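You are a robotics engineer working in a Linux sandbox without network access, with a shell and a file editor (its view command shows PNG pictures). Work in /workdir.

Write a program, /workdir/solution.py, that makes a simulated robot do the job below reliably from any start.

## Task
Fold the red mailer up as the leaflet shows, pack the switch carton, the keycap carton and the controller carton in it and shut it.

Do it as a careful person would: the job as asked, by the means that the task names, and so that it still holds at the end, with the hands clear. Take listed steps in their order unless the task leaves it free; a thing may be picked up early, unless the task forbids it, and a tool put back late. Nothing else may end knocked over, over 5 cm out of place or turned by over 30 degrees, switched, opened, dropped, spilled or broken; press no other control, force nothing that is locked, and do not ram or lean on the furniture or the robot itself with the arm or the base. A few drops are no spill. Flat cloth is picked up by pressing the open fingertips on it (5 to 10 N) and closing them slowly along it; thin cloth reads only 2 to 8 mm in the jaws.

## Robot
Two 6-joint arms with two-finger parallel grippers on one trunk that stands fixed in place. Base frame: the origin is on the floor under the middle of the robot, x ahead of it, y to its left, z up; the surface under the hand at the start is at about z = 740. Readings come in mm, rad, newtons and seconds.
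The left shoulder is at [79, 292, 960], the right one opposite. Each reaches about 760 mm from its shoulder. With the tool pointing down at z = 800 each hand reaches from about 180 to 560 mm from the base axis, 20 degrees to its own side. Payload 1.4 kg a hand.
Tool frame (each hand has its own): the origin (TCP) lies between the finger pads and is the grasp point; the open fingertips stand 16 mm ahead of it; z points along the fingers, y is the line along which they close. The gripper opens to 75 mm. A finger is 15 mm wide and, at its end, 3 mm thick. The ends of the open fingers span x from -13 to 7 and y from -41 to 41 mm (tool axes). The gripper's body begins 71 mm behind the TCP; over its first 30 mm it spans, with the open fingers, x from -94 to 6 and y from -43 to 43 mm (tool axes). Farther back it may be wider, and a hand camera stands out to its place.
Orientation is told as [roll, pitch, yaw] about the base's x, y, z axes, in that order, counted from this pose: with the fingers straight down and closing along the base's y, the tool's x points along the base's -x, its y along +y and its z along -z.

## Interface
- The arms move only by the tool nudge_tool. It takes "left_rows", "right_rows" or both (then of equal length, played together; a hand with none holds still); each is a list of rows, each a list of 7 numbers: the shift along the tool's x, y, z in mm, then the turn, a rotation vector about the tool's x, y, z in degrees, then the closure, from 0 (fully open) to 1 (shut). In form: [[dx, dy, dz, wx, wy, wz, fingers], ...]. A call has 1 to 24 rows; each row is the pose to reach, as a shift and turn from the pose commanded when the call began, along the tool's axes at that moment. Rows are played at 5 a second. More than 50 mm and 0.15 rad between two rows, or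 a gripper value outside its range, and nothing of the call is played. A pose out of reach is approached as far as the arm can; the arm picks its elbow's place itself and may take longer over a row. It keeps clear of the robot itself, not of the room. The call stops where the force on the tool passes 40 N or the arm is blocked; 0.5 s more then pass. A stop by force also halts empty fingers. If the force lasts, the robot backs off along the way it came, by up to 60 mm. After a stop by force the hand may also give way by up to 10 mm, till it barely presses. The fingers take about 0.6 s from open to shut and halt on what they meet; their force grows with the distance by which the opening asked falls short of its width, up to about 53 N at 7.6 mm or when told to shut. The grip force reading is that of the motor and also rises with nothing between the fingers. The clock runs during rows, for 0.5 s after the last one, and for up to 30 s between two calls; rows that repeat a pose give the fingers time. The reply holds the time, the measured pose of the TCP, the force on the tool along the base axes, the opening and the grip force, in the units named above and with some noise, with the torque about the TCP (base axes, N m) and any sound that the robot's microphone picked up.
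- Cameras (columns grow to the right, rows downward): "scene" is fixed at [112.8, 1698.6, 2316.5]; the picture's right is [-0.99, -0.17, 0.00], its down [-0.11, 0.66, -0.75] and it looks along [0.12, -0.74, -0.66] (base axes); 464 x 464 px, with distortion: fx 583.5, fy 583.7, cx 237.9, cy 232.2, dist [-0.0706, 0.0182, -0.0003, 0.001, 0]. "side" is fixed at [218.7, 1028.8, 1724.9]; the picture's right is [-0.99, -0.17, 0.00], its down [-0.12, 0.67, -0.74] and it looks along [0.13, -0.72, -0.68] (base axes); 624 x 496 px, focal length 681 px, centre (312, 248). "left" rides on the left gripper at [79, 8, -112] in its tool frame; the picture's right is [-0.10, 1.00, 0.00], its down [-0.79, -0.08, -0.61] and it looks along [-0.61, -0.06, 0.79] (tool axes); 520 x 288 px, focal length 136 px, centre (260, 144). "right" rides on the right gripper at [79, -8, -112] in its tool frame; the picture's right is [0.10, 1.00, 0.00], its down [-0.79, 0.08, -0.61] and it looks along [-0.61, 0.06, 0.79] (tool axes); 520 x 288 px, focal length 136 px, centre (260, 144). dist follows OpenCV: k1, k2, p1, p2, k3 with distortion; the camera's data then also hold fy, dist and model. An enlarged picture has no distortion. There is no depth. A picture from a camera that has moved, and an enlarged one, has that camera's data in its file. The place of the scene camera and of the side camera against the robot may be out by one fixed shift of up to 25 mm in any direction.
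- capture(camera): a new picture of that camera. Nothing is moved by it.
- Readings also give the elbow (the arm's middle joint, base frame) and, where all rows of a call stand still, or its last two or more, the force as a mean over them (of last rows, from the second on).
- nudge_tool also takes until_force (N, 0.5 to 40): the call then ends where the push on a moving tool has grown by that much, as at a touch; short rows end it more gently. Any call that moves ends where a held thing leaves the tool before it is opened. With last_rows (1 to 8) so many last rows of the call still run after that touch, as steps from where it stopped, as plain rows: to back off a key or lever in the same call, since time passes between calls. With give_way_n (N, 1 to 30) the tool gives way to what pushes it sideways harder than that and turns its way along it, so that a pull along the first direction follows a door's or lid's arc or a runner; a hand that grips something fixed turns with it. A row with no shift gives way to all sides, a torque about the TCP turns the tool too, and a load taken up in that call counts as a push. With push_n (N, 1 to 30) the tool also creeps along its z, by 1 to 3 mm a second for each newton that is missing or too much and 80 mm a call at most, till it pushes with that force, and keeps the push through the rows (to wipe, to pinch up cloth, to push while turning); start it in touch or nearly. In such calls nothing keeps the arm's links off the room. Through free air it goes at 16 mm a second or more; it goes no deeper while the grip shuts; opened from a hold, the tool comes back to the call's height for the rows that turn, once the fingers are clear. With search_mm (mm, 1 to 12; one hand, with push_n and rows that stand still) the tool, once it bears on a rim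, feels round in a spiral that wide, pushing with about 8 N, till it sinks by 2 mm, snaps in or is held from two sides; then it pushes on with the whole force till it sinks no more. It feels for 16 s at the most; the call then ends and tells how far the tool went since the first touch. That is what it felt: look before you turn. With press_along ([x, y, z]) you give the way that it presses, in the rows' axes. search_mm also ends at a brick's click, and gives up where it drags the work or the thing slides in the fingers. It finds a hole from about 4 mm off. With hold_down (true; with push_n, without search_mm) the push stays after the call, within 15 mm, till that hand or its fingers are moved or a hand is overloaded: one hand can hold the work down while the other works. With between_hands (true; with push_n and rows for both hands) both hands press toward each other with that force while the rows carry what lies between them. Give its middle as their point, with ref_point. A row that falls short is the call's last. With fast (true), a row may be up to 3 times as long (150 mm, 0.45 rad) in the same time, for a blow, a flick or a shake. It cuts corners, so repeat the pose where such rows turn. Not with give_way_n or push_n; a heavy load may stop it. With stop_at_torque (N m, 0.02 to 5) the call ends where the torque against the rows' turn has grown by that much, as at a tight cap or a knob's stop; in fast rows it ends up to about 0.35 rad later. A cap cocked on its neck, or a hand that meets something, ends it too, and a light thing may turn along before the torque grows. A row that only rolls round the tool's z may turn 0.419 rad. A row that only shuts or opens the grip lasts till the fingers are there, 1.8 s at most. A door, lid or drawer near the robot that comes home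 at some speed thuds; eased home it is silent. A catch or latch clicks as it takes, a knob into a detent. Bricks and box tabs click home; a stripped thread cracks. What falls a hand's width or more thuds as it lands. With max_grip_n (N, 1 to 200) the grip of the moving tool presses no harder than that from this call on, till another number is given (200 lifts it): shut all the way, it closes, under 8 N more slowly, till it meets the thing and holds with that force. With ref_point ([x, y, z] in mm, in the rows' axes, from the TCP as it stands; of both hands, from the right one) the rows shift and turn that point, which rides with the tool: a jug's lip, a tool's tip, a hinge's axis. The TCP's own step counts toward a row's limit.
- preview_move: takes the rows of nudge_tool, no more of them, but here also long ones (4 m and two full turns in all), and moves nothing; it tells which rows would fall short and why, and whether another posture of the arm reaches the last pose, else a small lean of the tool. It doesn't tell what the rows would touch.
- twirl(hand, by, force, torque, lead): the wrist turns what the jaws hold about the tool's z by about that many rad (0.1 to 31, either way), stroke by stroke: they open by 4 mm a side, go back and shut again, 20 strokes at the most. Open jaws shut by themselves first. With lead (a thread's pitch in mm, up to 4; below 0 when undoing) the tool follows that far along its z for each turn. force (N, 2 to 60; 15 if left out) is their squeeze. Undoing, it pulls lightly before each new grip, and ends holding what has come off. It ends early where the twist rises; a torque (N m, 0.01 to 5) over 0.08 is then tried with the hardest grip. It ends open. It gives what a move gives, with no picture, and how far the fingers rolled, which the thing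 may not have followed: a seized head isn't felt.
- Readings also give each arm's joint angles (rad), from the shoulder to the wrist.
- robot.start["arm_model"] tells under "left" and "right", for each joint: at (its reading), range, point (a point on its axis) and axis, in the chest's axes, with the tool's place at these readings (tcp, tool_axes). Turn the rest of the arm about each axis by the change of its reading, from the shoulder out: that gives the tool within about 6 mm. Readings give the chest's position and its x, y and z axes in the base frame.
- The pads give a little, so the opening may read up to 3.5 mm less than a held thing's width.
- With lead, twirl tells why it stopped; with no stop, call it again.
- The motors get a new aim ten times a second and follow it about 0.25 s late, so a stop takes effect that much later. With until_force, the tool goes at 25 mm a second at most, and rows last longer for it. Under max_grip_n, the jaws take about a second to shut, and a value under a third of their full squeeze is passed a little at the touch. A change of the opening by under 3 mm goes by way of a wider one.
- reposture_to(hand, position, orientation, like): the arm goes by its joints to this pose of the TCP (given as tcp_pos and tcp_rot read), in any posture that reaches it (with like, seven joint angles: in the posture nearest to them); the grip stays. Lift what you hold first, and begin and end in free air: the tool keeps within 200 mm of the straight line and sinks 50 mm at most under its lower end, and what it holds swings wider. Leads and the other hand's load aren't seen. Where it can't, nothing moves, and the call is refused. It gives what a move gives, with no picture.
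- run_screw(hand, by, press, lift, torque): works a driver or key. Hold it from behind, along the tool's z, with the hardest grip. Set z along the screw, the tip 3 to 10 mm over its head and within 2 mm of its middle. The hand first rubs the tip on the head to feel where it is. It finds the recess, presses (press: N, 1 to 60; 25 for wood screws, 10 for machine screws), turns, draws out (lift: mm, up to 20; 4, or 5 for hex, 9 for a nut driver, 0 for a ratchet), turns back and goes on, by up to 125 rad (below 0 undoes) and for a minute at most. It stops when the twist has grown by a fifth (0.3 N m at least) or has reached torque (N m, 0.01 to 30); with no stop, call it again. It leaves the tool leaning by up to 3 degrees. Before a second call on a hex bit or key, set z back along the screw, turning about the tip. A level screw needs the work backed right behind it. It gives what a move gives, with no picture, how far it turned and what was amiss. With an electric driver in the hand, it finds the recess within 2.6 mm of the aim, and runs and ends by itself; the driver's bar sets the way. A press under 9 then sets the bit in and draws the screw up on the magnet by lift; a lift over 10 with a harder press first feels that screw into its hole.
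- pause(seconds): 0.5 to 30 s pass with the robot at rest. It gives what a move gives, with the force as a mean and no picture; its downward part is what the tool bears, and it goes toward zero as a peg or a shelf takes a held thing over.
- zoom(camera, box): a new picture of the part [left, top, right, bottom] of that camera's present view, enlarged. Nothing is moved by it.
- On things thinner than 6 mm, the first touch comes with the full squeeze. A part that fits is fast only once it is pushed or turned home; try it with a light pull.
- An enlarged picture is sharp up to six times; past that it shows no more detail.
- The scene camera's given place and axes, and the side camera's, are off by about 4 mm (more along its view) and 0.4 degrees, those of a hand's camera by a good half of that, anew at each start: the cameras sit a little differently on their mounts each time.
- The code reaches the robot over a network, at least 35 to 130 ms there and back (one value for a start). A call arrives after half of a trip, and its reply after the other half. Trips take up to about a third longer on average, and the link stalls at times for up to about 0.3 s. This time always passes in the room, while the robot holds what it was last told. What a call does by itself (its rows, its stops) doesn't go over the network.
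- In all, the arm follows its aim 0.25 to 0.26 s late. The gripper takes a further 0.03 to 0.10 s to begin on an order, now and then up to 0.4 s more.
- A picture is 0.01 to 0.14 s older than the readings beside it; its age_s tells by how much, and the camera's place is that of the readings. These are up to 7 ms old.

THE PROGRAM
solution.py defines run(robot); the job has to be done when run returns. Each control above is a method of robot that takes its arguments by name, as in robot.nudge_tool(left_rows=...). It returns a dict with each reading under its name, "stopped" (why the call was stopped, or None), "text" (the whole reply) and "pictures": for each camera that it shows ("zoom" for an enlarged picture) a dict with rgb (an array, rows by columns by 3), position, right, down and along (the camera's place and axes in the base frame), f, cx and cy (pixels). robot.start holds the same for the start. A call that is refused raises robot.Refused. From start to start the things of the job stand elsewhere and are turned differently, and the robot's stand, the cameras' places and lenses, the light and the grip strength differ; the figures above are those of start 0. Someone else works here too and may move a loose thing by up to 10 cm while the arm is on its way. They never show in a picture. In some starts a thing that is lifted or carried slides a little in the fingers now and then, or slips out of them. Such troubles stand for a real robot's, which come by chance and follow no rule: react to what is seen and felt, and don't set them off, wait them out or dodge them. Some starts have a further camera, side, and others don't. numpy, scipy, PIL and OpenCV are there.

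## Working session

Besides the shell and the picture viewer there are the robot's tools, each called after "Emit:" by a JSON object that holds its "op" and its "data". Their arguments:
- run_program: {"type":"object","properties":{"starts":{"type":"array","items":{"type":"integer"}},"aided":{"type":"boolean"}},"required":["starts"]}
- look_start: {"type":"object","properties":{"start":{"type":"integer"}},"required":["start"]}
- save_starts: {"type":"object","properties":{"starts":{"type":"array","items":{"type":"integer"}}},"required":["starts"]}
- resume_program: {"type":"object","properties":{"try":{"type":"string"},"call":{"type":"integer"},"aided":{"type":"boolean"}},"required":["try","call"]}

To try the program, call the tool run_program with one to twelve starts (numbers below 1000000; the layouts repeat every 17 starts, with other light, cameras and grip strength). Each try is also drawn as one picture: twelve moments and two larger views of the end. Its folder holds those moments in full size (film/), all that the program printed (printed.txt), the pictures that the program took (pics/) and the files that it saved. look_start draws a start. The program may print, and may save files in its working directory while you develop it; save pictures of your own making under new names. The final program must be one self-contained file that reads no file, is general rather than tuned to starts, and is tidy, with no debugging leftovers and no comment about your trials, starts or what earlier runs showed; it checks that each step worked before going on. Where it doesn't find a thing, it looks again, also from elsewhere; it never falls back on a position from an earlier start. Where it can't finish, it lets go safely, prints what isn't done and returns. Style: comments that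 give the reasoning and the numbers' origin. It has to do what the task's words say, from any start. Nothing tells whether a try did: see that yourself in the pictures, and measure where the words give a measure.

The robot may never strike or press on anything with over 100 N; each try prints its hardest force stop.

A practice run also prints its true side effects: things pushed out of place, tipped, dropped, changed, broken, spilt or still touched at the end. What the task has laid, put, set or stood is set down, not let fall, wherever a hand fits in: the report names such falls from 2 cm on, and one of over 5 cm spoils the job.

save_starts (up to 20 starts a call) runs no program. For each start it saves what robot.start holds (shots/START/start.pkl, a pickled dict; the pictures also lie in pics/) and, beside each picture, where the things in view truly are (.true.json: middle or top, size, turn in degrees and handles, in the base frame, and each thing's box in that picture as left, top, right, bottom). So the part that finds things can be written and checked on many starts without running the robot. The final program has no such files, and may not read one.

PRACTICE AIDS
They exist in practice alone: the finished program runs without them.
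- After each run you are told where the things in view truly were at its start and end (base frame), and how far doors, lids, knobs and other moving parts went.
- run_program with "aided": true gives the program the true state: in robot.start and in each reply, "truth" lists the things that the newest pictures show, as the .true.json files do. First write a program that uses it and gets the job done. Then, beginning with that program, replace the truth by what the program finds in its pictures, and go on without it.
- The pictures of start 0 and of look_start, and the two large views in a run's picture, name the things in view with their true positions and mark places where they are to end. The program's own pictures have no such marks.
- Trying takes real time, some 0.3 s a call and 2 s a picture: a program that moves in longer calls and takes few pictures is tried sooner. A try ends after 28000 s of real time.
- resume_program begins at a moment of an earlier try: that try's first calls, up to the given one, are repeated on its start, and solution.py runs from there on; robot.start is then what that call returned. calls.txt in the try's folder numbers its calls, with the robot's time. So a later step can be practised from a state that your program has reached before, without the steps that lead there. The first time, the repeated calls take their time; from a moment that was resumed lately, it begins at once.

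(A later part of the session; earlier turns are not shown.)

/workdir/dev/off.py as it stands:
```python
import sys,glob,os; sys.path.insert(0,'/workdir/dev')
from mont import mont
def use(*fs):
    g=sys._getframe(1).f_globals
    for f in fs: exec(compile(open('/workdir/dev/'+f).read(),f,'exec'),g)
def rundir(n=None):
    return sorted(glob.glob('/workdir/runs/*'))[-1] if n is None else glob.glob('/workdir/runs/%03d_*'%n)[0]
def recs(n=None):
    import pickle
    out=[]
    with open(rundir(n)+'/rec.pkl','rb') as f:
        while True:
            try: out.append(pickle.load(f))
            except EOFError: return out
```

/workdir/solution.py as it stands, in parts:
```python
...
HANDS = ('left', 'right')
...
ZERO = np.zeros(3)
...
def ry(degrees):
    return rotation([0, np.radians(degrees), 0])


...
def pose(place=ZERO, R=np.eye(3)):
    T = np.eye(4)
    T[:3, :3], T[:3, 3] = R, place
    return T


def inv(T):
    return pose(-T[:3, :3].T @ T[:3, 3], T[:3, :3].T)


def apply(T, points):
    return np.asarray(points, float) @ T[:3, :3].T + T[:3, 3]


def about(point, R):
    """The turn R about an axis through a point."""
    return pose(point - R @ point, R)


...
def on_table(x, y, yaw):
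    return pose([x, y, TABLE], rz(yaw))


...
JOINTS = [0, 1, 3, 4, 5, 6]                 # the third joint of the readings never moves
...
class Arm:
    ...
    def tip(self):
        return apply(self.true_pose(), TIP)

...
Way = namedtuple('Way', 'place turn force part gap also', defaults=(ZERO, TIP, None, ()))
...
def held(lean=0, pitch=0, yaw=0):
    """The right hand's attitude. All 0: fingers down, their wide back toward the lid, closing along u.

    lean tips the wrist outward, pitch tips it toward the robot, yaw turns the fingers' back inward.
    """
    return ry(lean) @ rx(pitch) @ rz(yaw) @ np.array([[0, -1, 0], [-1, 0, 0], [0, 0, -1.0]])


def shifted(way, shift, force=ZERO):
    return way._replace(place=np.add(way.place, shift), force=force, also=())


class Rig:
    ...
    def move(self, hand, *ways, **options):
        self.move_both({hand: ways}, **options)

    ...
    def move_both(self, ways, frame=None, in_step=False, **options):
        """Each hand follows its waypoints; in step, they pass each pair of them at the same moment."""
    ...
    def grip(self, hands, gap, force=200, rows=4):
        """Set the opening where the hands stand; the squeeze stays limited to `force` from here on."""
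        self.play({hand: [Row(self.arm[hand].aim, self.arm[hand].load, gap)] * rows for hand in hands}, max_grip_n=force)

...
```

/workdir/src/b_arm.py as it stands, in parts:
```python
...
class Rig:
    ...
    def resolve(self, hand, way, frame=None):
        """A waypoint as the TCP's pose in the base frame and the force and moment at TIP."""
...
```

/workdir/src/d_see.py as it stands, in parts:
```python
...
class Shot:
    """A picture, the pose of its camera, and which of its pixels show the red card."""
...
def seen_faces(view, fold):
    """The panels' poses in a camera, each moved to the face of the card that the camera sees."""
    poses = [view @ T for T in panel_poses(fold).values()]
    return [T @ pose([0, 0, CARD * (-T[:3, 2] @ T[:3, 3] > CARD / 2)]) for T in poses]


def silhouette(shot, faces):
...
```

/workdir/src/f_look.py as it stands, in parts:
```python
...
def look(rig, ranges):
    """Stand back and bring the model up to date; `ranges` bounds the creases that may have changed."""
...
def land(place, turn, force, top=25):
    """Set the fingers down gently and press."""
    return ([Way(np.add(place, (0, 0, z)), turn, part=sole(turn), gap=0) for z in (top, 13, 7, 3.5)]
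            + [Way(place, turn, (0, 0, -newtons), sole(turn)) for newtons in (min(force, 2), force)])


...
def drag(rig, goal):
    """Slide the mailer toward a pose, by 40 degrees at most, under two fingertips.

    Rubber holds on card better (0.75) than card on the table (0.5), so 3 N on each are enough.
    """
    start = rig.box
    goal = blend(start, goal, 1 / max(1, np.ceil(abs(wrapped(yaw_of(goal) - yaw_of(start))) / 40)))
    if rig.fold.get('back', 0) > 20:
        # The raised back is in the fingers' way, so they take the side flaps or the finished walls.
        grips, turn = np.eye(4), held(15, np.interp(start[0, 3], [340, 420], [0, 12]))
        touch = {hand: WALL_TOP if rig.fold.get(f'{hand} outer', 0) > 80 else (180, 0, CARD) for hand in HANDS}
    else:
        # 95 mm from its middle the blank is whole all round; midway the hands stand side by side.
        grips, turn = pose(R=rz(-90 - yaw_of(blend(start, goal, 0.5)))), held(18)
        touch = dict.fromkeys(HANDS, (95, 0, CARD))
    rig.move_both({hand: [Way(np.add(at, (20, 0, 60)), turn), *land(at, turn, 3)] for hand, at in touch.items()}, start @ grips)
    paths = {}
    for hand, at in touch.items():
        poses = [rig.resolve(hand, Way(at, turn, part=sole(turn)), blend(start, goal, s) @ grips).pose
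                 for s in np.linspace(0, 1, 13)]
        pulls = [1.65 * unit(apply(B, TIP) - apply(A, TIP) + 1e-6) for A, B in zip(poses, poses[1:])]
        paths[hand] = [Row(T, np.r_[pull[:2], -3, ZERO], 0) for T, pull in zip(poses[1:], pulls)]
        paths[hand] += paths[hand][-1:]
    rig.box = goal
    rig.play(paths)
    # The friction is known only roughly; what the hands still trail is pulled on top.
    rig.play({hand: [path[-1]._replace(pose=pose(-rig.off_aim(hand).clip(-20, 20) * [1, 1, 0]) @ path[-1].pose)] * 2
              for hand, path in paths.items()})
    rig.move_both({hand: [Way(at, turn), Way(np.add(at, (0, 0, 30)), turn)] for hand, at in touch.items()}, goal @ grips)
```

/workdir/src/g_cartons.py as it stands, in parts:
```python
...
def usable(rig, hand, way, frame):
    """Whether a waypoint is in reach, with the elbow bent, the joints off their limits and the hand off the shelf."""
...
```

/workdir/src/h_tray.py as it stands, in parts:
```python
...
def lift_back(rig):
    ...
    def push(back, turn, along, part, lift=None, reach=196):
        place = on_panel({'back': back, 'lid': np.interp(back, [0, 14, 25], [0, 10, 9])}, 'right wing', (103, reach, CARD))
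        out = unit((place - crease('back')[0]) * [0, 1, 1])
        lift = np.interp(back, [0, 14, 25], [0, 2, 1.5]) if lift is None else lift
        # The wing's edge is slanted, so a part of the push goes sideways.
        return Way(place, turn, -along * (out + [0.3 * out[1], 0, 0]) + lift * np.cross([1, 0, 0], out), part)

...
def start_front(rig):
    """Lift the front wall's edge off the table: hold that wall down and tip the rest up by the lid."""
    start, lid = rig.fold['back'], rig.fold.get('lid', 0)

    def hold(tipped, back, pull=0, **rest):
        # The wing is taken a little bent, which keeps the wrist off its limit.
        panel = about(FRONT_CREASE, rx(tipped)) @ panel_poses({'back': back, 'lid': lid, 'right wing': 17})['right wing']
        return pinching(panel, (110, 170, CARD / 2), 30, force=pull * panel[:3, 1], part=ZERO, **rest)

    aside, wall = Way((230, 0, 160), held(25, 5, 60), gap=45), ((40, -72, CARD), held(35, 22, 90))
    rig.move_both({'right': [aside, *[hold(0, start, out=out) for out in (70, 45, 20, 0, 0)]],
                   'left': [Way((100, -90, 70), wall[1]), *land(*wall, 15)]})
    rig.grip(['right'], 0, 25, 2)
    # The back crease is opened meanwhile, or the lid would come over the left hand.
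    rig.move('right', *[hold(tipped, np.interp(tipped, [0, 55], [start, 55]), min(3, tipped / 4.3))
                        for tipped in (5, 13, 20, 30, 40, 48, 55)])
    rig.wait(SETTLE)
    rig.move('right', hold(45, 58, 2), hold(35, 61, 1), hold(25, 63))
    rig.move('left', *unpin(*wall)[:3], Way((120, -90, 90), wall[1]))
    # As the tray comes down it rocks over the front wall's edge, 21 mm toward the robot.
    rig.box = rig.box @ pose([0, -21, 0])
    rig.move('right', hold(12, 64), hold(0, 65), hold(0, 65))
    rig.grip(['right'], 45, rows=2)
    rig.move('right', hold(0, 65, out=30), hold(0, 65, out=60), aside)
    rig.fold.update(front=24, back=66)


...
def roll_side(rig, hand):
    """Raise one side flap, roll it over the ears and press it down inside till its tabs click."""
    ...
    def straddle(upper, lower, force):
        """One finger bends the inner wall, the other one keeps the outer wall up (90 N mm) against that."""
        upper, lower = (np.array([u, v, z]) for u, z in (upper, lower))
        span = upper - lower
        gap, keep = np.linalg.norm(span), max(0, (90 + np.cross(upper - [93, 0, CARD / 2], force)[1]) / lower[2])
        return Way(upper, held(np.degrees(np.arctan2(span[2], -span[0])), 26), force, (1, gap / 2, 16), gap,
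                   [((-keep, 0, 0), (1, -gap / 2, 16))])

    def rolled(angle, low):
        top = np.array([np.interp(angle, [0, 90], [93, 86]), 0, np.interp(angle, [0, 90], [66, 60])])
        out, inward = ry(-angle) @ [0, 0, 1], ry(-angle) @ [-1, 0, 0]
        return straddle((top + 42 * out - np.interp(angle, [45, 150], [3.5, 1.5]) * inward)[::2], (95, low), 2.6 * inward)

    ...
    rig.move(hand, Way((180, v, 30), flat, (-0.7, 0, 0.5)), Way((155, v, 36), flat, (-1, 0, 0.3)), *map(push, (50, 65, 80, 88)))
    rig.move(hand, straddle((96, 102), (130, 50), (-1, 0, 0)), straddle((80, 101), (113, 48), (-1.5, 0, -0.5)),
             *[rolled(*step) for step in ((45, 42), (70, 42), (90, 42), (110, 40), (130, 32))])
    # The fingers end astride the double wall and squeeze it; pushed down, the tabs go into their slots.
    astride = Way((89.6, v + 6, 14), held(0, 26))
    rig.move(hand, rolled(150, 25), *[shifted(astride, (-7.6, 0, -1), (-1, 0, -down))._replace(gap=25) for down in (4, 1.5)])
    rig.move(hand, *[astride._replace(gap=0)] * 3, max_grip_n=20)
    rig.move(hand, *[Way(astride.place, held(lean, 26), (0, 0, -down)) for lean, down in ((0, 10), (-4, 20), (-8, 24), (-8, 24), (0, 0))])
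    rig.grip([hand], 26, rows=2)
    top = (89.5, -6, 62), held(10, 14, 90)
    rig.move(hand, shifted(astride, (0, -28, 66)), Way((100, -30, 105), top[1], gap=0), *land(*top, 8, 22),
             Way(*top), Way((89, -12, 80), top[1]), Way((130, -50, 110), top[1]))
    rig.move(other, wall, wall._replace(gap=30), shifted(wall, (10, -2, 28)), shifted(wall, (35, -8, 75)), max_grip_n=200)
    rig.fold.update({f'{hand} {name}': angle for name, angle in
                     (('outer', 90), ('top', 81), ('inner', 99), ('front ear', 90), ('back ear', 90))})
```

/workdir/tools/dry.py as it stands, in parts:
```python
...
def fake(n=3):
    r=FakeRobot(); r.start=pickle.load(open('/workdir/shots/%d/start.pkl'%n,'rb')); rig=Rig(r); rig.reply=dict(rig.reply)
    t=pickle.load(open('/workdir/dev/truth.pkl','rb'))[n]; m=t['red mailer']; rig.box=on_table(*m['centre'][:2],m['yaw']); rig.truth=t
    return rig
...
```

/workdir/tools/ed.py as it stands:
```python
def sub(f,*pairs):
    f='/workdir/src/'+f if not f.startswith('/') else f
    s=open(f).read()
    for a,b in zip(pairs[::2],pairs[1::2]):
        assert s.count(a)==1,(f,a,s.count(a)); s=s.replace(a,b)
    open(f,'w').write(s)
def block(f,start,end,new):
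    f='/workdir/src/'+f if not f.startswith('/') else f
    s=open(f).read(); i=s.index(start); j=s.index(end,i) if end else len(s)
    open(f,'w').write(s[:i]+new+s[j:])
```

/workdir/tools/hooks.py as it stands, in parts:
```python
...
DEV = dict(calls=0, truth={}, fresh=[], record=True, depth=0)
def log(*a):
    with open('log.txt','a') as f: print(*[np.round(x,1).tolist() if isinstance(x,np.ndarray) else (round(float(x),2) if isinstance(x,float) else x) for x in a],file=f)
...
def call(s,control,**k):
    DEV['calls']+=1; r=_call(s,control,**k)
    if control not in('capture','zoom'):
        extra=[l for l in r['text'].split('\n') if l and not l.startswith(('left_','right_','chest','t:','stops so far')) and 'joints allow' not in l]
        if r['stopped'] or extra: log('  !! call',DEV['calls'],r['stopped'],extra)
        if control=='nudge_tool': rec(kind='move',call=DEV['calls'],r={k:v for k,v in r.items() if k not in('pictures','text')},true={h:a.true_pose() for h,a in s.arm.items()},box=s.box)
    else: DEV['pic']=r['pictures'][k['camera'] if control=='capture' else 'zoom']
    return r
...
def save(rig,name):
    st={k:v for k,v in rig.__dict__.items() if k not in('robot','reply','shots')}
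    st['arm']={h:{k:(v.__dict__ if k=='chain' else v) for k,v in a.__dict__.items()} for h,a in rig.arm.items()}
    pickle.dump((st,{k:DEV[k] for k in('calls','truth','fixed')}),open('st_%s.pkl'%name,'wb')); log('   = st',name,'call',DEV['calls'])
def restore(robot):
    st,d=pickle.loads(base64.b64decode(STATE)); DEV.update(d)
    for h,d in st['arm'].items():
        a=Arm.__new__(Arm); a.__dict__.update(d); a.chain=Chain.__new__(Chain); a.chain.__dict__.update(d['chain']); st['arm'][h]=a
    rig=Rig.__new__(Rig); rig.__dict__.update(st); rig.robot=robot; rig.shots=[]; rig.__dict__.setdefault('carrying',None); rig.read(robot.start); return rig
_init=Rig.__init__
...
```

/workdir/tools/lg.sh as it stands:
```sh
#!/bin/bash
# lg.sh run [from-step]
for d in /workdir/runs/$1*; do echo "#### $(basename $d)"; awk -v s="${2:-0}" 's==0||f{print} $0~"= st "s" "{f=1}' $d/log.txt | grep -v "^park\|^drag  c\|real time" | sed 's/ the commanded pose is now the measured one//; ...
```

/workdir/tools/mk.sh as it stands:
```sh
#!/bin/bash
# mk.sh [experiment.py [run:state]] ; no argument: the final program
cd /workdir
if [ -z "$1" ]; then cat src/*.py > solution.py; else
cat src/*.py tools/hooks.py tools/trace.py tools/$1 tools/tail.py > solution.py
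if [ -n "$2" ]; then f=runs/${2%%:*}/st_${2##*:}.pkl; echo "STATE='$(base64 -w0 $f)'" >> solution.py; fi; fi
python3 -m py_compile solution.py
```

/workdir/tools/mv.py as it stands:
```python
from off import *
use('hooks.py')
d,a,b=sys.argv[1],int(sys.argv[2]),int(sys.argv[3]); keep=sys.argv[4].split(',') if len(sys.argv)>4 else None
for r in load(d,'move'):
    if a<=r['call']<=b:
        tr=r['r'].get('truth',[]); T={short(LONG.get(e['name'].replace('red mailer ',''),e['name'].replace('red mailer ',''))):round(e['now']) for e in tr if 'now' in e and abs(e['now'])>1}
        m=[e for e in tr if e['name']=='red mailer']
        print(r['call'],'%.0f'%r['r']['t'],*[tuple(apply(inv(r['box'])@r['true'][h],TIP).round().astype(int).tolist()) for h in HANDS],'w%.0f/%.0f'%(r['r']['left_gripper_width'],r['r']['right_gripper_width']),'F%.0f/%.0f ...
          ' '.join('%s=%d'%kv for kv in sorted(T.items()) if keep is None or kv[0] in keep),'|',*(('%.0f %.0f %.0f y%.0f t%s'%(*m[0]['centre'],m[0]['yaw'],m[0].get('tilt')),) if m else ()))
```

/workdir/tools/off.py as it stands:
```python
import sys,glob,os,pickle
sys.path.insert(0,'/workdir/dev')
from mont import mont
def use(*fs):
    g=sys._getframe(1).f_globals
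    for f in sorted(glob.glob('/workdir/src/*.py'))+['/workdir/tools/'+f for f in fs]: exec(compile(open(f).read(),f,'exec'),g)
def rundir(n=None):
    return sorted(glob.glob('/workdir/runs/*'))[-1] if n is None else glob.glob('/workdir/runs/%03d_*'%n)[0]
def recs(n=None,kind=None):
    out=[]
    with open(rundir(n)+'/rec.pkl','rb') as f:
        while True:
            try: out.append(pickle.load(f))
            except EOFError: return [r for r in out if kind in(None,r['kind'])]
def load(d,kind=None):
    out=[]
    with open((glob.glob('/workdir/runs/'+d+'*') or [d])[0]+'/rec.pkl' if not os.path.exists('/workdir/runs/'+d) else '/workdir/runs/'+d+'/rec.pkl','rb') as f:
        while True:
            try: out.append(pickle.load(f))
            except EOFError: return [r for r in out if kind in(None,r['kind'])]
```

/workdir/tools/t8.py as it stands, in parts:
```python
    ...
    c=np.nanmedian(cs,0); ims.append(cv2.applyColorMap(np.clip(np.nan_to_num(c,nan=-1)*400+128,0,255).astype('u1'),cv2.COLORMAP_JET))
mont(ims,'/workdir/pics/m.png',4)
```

```bash
cd /workdir/tools; python3 - <<'EOF'
from ed import *
sub('/workdir/tools/hooks.py',"    st,d=pickle.loads(base64.b64decode(STATE)); DEV.update(d)\n",
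"""    L=[pickle.loads(base64.b64decode(s)) for s in STATE.split()]
    st,d=min(L,key=lambda s:sum(np.abs(s[0]['arm'][h]['q']-np.array(robot.start[h+'_joint angles'])[JOINTS]).sum() for h in HANDS)) if len(L)>1 else L[0]; DEV.update(d)
""","for k in('calls','truth','fixed')}","for k in('calls','truth','fixed','step') if k in DEV}","log('   = st',name,'call',DEV['calls'])","log('   = st',name,'call',DEV.get('moved'))",
"    if control not in('capture','zoom'):\n","    if control not in('capture','zoom'):\n        DEV['moved']=DEV['calls']\n","rig.robot=robot; rig.shots=[];","rig.robot=robot; rig.shots=[]; DEV['calls']-=DEV.get('back',2);")
open('mk.sh','w').write('''#!/bin/bash
# mk.sh [experiment.py [run:state ...]] ; no argument: the final program
cd /workdir
if [ -z "$1" ]; then cat src/*.py > solution.py; else
cat src/*.py tools/hooks.py tools/trace.py tools/$1 tools/tail.py > solution.py; shift
if [ -n "$1" ]; then s=""; for a in "$@"; do s="$s $(base64 -w0 runs/${a%%:*}/st_${a##*:}.pkl)"; done; echo "STATE='$s'" >> solution.py; fi; fi
python3 -m py_compile solution.py
''')
block('h_tray.py',"    def rolled(angle, low):","    rig.grip([hand], 26, rows=2)",'''    def rolled(angle, low, lever=42):
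        top = np.array([np.interp(angle, [0, 90], [93, 86]), 0, np.interp(angle, [0, 90], [66, 60])])
        out, inward = ry(-angle) @ [0, 0, 1], ry(-angle) @ [-1, 0, 0]
        return straddle((top + lever * out - np.interp(angle, [45, 150], [3.5, 1.5]) * inward)[::2], (95, low),
                        127 / (lever + 7) * inward)

    def follow():
        """The tray slides a little under the work; the hand that holds it tells how far."""
        rig.box = pose((rig.arm[other].tip() - apply(rig.box, taken)) * [0, 1, 0]) @ rig.box

    # The other hand takes the front wall and tips the tray by 7 degrees, so a finger gets under the flap.
    wall, tipped = Way((55, -54, 38), held(30, 4, 90)), about(np.array([150, 0, 0]), ry(7))
    rig.move_both({other: [shifted(wall, (35, -8, 75))._replace(gap=34), shifted(wall, (10, -2, 28)), wall],
                   hand: [Way((255, v, 50), flat, gap=0)]})
    rig.grip([other], 0, 30)
    taken = apply(inv(rig.box), rig.arm[other].tip())
    rig.move_both({hand: [Way((245, v, 15), flat)] * 2, other: [Way(apply(tipped, wall.place) + [0, 0, 5], tipped[:3, :3] @ wall.turn)]})
    rig.move(hand, Way((195, v, 9), flat))
    rig.move_both({hand: [Way((190, v, 20), flat)],
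                   other: [shifted(wall, (0, 0, 3)), shifted(wall, ZERO, (0, 0, -3)), Way((55, -53, 38), held(30, 0, 90), (0, 0, -14))]})
    follow()
    rig.move(hand, Way((180, v, 30), flat, (-0.7, 0, 0.5)), Way((155, v, 36), flat, (-1, 0, 0.3)), *map(push, (50, 65, 80, 88)))
    follow()
    rig.move(hand, straddle((96, 102), (130, 50), (-1, 0, 0)), straddle((80, 101), (113, 48), (-1.5, 0, -0.5)),
             *[rolled(*step) for step in ((45, 42), (70, 42), (85, 42, 34))])
    follow()
    # Of the two creases at the wall's top the outer one must bend most, so the finger presses close to them.
    for step in ((90, 42, 16), (105, 42, 16), (120, 42, 16), (135, 38, 16)):
        rig.move(hand, rolled(*step))
    # The fingers end astride the double wall and squeeze it; pushed down, the tabs go into their slots.
    astride = Way((89.6, v + 6, 14), held(0, 26))
    rig.move(hand, rolled(150, 25), *[shifted(astride, (-7.6, 0, -1), (-1, 0, -down))._replace(gap=25) for down in (4, 1.5)])
    rig.move(hand, *[astride._replace(gap=0)] * 3, max_grip_n=20)
    for lean, down in ((0, 10), (-4, 20), (-8, 24), (0, 0)):
        rig.move(hand, Way(astride.place, held(lean, 26), (0, 0, -down)))
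''')
sub('f_look.py',"so 3 N on each are enough","and 8 N on each outweigh the card","*land(at, turn, 3)]","*land(at, turn, 8)]","1.65 * unit","4.2 * unit","np.r_[pull[:2], -3, ZERO]","np.r_[pull[:2], -8, ZERO]")
sub('h_tray.py',"""    # As the tray comes down it rocks over the front wall's edge, 21 mm toward the robot.
    rig.box = rig.box @ pose([0, -21, 0])
""","")
EOF
cat > x2.py <<'EOF'
def run(robot):
    rig=restore(robot)
    if rig.fold.get('back',0)>20:
        roll_side(rig,'right'); look(rig,{'front':(48,96),'back':(48,96),**{'right '+k:(0,104) for k in('outer','top','inner')}})
    else:
        for k in range(4): drag(rig,on_table(320,-20,-90)); look(rig,{})
EOF
./mk.sh x2.py 075_start3:10 075_start14:10 075_start7:3
```

```text
(no output)
```

Emit:
{"op": "resume_program", "data": {"try": "075_start3", "call": 184, "aided": true}}

```text
start 3: the program ran to its end; ended at 424 s after 24 calls; force stops 0; side effects: none; picture: runs/076_start3/film.png
truly, at the start (base frame, mm): red mailer middle [313.0, 25.0, 741.0], turned -89.0 degrees; switch carton middle [493.0, 246.0, 749.0], turned -125.0 degrees; red mailer inside top [317.0, 25.0, 743.0], turned -89.0 degrees; keycap carton middle [352.0, -318.0, 748.0], turned -103.0 degrees; controller carton middle [471.0, -212.0, 748.0], turned -173.0 degrees; red mailer right inner wall middle [317.0, -161.0, 741.0], turned to -0.0 degrees (shut 90.0, open 0.0); red mailer right wall top middle [316.0, -130.0, 741.0], turned to -0.0 degrees (shut 90.0, open 0.0); red mailer right outer wall middle [316.0, -97.0, 741.0], turned to -0.0 degrees (shut 90.0, open 0.0); red mailer right back ear middle [394.0, -85.0, 741.0], turned to 0.0 degrees (shut 90.0, open 0.0); red mailer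 right front ear middle [236.0, -89.0, 741.0], turned to -0.0 degrees (shut 90.0, open 0.0); red mailer left front ear middle [231.0, 135.0, 741.0], turned to -0.0 degrees (shut 90.0, open 0.0); red mailer front wall middle [232.0, 23.0, 741.0], turned to 0.0 degrees (shut 90.0, open 0.0); red mailer right lid wing middle [475.0, -74.0, 741.0], turned to 0.0 degrees (shut 90.0, open 0.0); red mailer left outer wall middle [309.0, 147.0, 741.0], turned to -0.0 degrees (shut 90.0, open 0.0); red mailer left wall top middle [309.0, 180.0, 741.0], turned to -0.0 degrees (shut 90.0, open 0.0); red mailer left inner wall middle [308.0, 211.0, 741.0], turned to -0.0 degrees (shut 90.0, open 0.0)
truly, at the end (base frame, mm): red mailer middle [429.0, 12.0, 741.0], turned -89.0 degrees; switch carton middle [472.0, 376.0, 749.0], turned -180.0 degrees; red mailer inside top [433.0, 12.0, 743.0], turned -89.0 degrees; keycap carton middle [474.0, -372.0, 748.0], turned -180.0 degrees; controller carton middle [363.0, -374.0, 748.0], turned 180.0 degrees; red mailer right wall top middle [430.0, -118.0, 790.0], turned to 39.9 degrees (shut 90.0, open 0.0); red mailer right inner wall middle [430.0, -92.0, 804.0], turned to 66.3 degrees (shut 90.0, open 0.0); red mailer left inner wall middle [427.0, 198.0, 744.0], turned to 0.9 degrees (shut 90.0, open 0.0); red mailer right lid wing middle [498.0, -90.0, 848.0], turned to 7.7 degrees (shut 90.0, open 0.0); red mailer left lid wing middle [499.0, 116.0, 848.0], turned to 0.0 degrees (shut 90.0, open 0.0); red mailer left wall top middle [427.0, 167.0, 742.0], turned to 1.1 degrees (shut 90.0, open 0.0); red mailer right outer wall middle [430.0, -100.0, 764.0], turned to 50.6 degrees (shut 90.0, open 0.0); red mailer right front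 ear middle [397.0, -79.0, 772.0], turned to 89.4 degrees (shut 90.0, open 0.0); red mailer left front ear middle [394.0, 105.0, 772.0], turned to 79.4 degrees (shut 90.0, open 0.0); red mailer left outer wall middle [427.0, 134.0, 742.0], turned to 0.7 degrees (shut 90.0, open 0.0); red mailer right back ear middle [464.0, -79.0, 773.0], turned to 87.9 degrees (shut 90.0, open 0.0)
truly, parts that move: red mailer right inner wall turns from 90 (shut) to 0 (open) degrees: -0 at the start, -0 to 115.5 on the way, 66.3 at the end; red mailer right wall top turns from 90 (shut) to 0 (open) degrees: -0 at the start, -0.1 to 75.3 on the way, 39.9 at the end; red mailer right outer wall turns from 90 (shut) to 0 (open) degrees: -0 at the start, -0 to 90.5 on the way, 50.6 at the end; red mailer right back ear turns from 90 (shut) to 0 (open) degrees: 0 at the start, -6.7 to 152 on the way, 87.9 at the end; red mailer right front ear turns from 90 (shut) to 0 (open) degrees: -0 at the start, -16.7 to 151.2 on the way, 89.4 at the end; red mailer left front ear turns from 90 (shut) to 0 (open) degrees: -0 at the start, -16.7 to 138.5 on the way, 79.4 at the end; red mailer front wall turns from 90 (shut) to 0 (open) degrees: 0 at the start, 0 to 142.5 on the way, 82.4 at the end; red mailer right lid wing turns from 90 (shut) to 0 (open) degrees: 0 at the start, 0 to 20.3 on the way, 7.7 at the end
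```

Emit:
{"op": "resume_program", "data": {"try": "075_start7", "call": 105, "aided": true}}

```text
start 7: the program ran to its end; ended at 173 s after 28 calls; force stops 0; side effects: none; picture: runs/077_start7/film.png
truly, at the start (base frame, mm): red mailer middle [390.0, -100.0, 741.0], turned 30.0 degrees; switch carton middle [564.0, 121.0, 749.0], turned -76.0 degrees; red mailer inside top [388.0, -97.0, 743.0], turned 30.0 degrees; keycap carton middle [475.0, -419.0, 748.0], turned -166.0 degrees; controller carton middle [343.0, -302.0, 748.0], turned -64.0 degrees; red mailer left front ear middle [331.0, -224.0, 741.0], turned to -0.0 degrees (shut 90.0, open 0.0); red mailer left inner wall middle [228.0, -192.0, 741.0], turned to -0.0 degrees (shut 90.0, open 0.0); red mailer left wall top middle [255.0, -177.0, 741.0], turned to -0.0 degrees (shut 90.0, open 0.0); red mailer left outer wall middle [283.0, -161.0, 741.0], turned to -0.0 degrees (shut 90.0, open 0.0); red mailer front wall middle [429.0, -170.0, 741.0], turned to 0.0 degrees (shut 90.0, open 0.0); red mailer left back ear middle [253.0, -87.0, 741.0], turned to 0.0 degrees (shut 90.0, open 0.0); red mailer tuck flap middle [274.0, 104.0, 741.0], turned to -0.0 degrees (shut 90.0, open 0.0); red mailer right lid wing middle [401.0, 90.0, 741.0], turned to 0.0 degrees (shut 90.0, open 0.0); red mailer back wall middle [350.0, -30.0, 741.0], turned to -0.0 degrees (shut 90.0, open 0.0); red mailer right front ear middle [527.0, -114.0, 741.0], turned to -0.0 degrees (shut 90.0, open 0.0); red mailer left lid wing middle [221.0, -12.0, 741.0], turned to 0.0 degrees (shut 90.0, open 0.0)
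truly, at the end (base frame, mm): red mailer middle [354.0, -41.0, 742.0], turned -49.0 degrees; switch carton middle [471.0, 365.0, 749.0], turned -1.0 degrees; red mailer inside top [357.0, -39.0, 743.0], turned -49.0 degrees; keycap carton middle [475.0, -419.0, 748.0], turned -166.0 degrees; controller carton middle [351.0, -382.0, 748.0], turned 0.0 degrees; red mailer left lid wing middle [409.0, 141.0, 742.0], turned to 0.4 degrees (shut 90.0, open 0.0); red mailer left back ear middle [341.0, 95.0, 742.0], turned to 0.4 degrees (shut 90.0, open 0.0); red mailer right front ear middle [367.0, -178.0, 742.0], turned to 1.3 degrees (shut 90.0, open 0.0); red mailer left inner wall middle [233.0, 100.0, 742.0], turned to -0.0 degrees (shut 90.0, open 0.0); red mailer left wall top middle [254.0, 76.0, 742.0], turned to -0.0 degrees (shut 90.0, open 0.0); red mailer left outer wall middle [275.0, 52.0, 742.0], turned to 0.1 degrees (shut 90.0, open 0.0); red mailer right wall top middle [455.0, -159.0, 742.0], turned to -0.0 degrees (shut 90.0, open 0.0); red mailer right inner wall middle [476.0, -183.0, 742.0], turned to -0.0 degrees (shut 90.0, open 0.0); red mailer front wall middle [294.0, -94.0, 742.0], turned to -0.0 degrees (shut 90.0, open 0.0); red mailer right outer wall middle [434.0, -134.0, 742.0], turned to 0.0 degrees (shut 90.0, open 0.0); red mailer lid middle [476.0, 62.0, 742.0], turned to 0.0 degrees (shut 90.0, open 0.0)
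truly, parts that move: red mailer left front ear turns from 90 (shut) to 0 (open) degrees: -0 at the start, -0 to 0.1 on the way, 0.1 at the end; red mailer left inner wall turns from 90 (shut) to 0 (open) degrees: -0 at the start, -0 to -0 on the way, -0 at the end; red mailer left wall top turns from 90 (shut) to 0 (open) degrees: -0 at the start, -0 to -0 on the way, -0 at the end; red mailer left outer wall turns from 90 (shut) to 0 (open) degrees: -0 at the start, -0 to 0.1 on the way, 0.1 at the end; red mailer front wall turns from 90 (shut) to 0 (open) degrees: 0 at the start, 0 to 0 on the way, -0 at the end; red mailer left back ear turns from 90 (shut) to 0 (open) degrees: 0 at the start, 0 to 0.4 on the way, 0.4 at the end; red mailer tuck flap turns from 90 (shut) to 0 (open) degrees: -0 at the start, -0 to -0 on the way, -0 at the end; red mailer right lid wing turns from 90 (shut) to 0 (open) degrees: 0 at the start, 0 to 0.5 on the way, 0.5 at the end
```

```bash
cd /workdir; tools/lg.sh 076; tools/lg.sh 077; cd tools; python3 mv.py 076_start3 185 220 ro,rt,ri
```

```text
#### 076_start3

roll_side right c205 t420  > c208 t424 [0.016] @435 11 -89 err 6 -1 -0.4 | front=83/82? back=78/80? ro=50/51 rt=63/40 ri=46/66

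#### 077_start7
 > c112 t138 [0.002] @390 -76 11 err 9 7 1.4 |  > c119 t150 [0.002] @383 -58 -9 err 9 7 1.5 |  > c126 t161 [0.002] @377 -45 -24 err 8 7 1.0 |  > c133 t173 [0.002] @362 -35 -48 err 8 6 0.6 | 

185 380 (-55, -55, 36) (254, -9, 48) w34/0 F1/-1  | 425 0 741 y-91 t0
186 383 (-56, -55, 34) (254, -9, 48) w3/0 F-0/1  | 429 2 742 y-89 t0
187 384 (-62, -55, 51) (243, -9, 13) w3/0 F0/0  | 428 3 760 y-90 t9
188 385 (-62, -55, 51) (194, -9, 7) w3/0 F-1/1  | 428 3 760 y-90 t9
189 387 (-63, -56, 32) (191, -8, 17) w3/0 F13/-2 ri=6 ro=12 rt=6 | 428 6 742 y-89 t0
190 389 (-60, -55, 32) (98, -7, 43) w3/0 F14/1 ri=2 ro=85 rt=3 | 430 13 742 y-88 t0
191 393 (-55, -55, 33) (78, -9, 50) w3/48 F14/-0 ri=29 ro=90 rt=68 | 429 13 741 y-89 t0
192 394 (-56, -55, 33) (88, -10, 45) w3/33 F14/2 ri=44 ro=87 rt=75 | 429 13 742 y-89 t0
193 396 (-56, -55, 32) (87, -12, 44) w3/30 F12/2 ri=55 ro=87 rt=74 | 429 12 741 y-89 t0
194 397 (-56, -55, 32) (87, -12, 42) w3/26 F13/2 ri=67 ro=88 rt=73 | 429 12 741 y-89 t0
195 398 (-56, -55, 32) (87, -12, 41) w3/25 F14/5 ri=73 ro=88 rt=72 | 429 12 741 y-89 t0
196 401 (-56, -55, 32) (84, -6, 11) w3/25 F15/5 ri=98 ro=90 rt=66 | 429 12 741 y-89 t0
197 402 (-56, -55, 32) (92, -5, 11) w3/9 F14/-1 ri=113 ro=90 rt=67 | 429 12 742 y-89 t0
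198 404 (-56, -55, 32) (92, -7, 10) w3/9 F13/9 ri=113 ro=90 rt=67 | 429 12 741 y-89 t0
199 405 (-56, -55, 32) (92, -10, 9) w3/9 F13/20 ri=114 ro=90 rt=66 | 429 12 741 y-89 t0
200 406 (-56, -55, 32) (92, -12, 7) w3/12 F15/23 ri=114 ro=90 rt=66 | 429 12 741 y-89 t0
201 408 (-56, -55, 32) (93, -6, 9) w3/9 F15/-1 ri=116 ro=90 rt=64 | 429 12 742 y-89 t0
202 409 (-56, -55, 32) (91, -4, 11) w3/26 F14/-0 ri=108 ro=89 rt=61 | 429 12 742 y-89 t0
203 415 (-56, -55, 32) (83, -4, 66) w3/1 F13/8 ri=75 ro=51 rt=44 | 428 11 741 y-90 t0
204 417 (-56, -55, 32) (130, -50, 109) w3/1 F16/-0 ri=66 ro=51 rt=40 | 428 11 742 y-90 t0
205 420 (-90, -62, 112) (130, -51, 108) w30/1 F-1/0 ri=66 ro=51 rt=40 | 429 12 741 y-89 t0
206 424 (-239, -29, 149) (241, -11, 149) w0/1 F-0/1 ri=66 ro=51 rt=40 | 429 12 741 y-89 t0
```

```bash
cd /workdir/tools; cat > t14.py <<'EOF'
from dry import *
rig=fake(3); rig.box=on_table(428,0,-90)
S=[r for r in load('075_start3','shot') if r['tag']=='look' and r['call'] in(155,156)]
sh={r['hand']:Shot(r['pic'],r['camera']) for r in S}
hid={h:cv2.morphologyEx((s.rgb.max(2)<45).astype('u1'),cv2.MORPH_OPEN,np.ones((3,3)))>0 for h,s in sh.items()}
cv2.imwrite('/workdir/pics/m.png',np.vstack([np.hstack([s.rgb[...,::-1],np.repeat(hid[h][...,None],3,2)*255]) for h,s in sh.items()]))
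base={'front':76,'back':72}; ears={**base,**{f'{h} {e} ear':83 for h in HANDS for e in('front','back')}}
shut={'front':90,'back':90,'lid':90,'tuck':90,**{f'{h} {k}':90 for h in HANDS for k in('front ear','back ear','outer','top','inner','wing')}}
tests={'fear':(ears,{'right front ear':0}),'fear45':(ears,{'right front ear':45}),'bear':(ears,{'right back ear':0}),'bear45':(ears,{'right back ear':45}),'front':(ears,{'front':86}),'front0':(base,{'front':86}),'back':(ears,{'back':77}),
 'wing':(shut,{'right wing':55}),'tuck':(shut,{'tuck':60}),'lid':(shut,{'lid':80})}
print(' '*34,*['%6s'%k for k in tests])
def sil(h,T,f):
    s=sh[h]; return (silhouette(s,seen_faces(inv(T@rig.arm[h].camera)@rig.box,f))>0)&~hid[h]
for p,a in [((240,-20,150),(10,15,0)),((200,-60,130),(20,5,35)),((240,30,130),(10,-15,0)),((230,60,110),(15,-20,0)),((230,10,120),(15,0,60)),((210,20,110),(15,0,90)),((210,60,100),(15,0,80)),((200,60,130),(5,0,70)),((180,50,130),(0,0,90)),((200,40,60),(25,0,70)),((220,-40,60),(25,10,60)),((170,-80,60),(25,10,20)),((200,90,80),(20,0,55))]:
    w=Way(p,held(*a)); ok=all(usable(rig,h,w,rig.box) for h in HANDS); T={h:rig.resolve(h,w).pose for h in HANDS}
    print('%-32s'%(str(p)+str(a)),'ok' if ok else 'NO',*['%6d'%sum((sil(h,T[h],f)^sil(h,T[h],{**f,**d})).sum() for h in HANDS) for f,d in tests.values()])
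EOF
python3 t14.py
```

```text
                                     fear fear45   bear bear45  front front0   back   wing   tuck    lid
(240, -20, 150)(10, 15, 0)       ok     46      0    437    116     41    130   1724     30   2050    393
(200, -60, 130)(20, 5, 35)       ok     18     18    309     30     10     45    336      0    578    134
(240, 30, 130)(10, -15, 0)       NO    380     62    331     56   1287   1750   4893     34   1407    353
(230, 60, 110)(15, -20, 0)       NO    592     78    270     39   1227   1667   6240     23    562    827
(230, 10, 120)(15, 0, 60)        ok    158     20     99      3    404    590    364      0    437    171
(210, 20, 110)(15, 0, 90)        ok    221     17    151     10    202    348   1184      0     57     16
(210, 60, 100)(15, 0, 80)        ok    366     25     27      2    379    547    550      0     13    303
(200, 60, 130)(5, 0, 70)         ok    352     29    105     15    527    759    579     14    169    314
(180, 50, 130)(0, 0, 90)         ok    307     12    124     10    353    522   1693     30     42    151
(200, 40, 60)(25, 0, 70)         ok    443     30     55      1    412    594    496      0     41    371
(220, -40, 60)(25, 10, 60)       ok    131     40    270      0     93    109    513      0    366    120
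(170, -80, 60)(25, 10, 20)       ok    153     67    121     29    104    145    995      0    475    249
(200, 90, 80)(20, 0, 55)         ok    783     46    215     35    671   1012   1548      0     27    731[ WARN:0@1.306] global loadsave.cpp:1063 imwrite_ Unsupported depth image for selected encoder is fallbacked to CV_8U.
```

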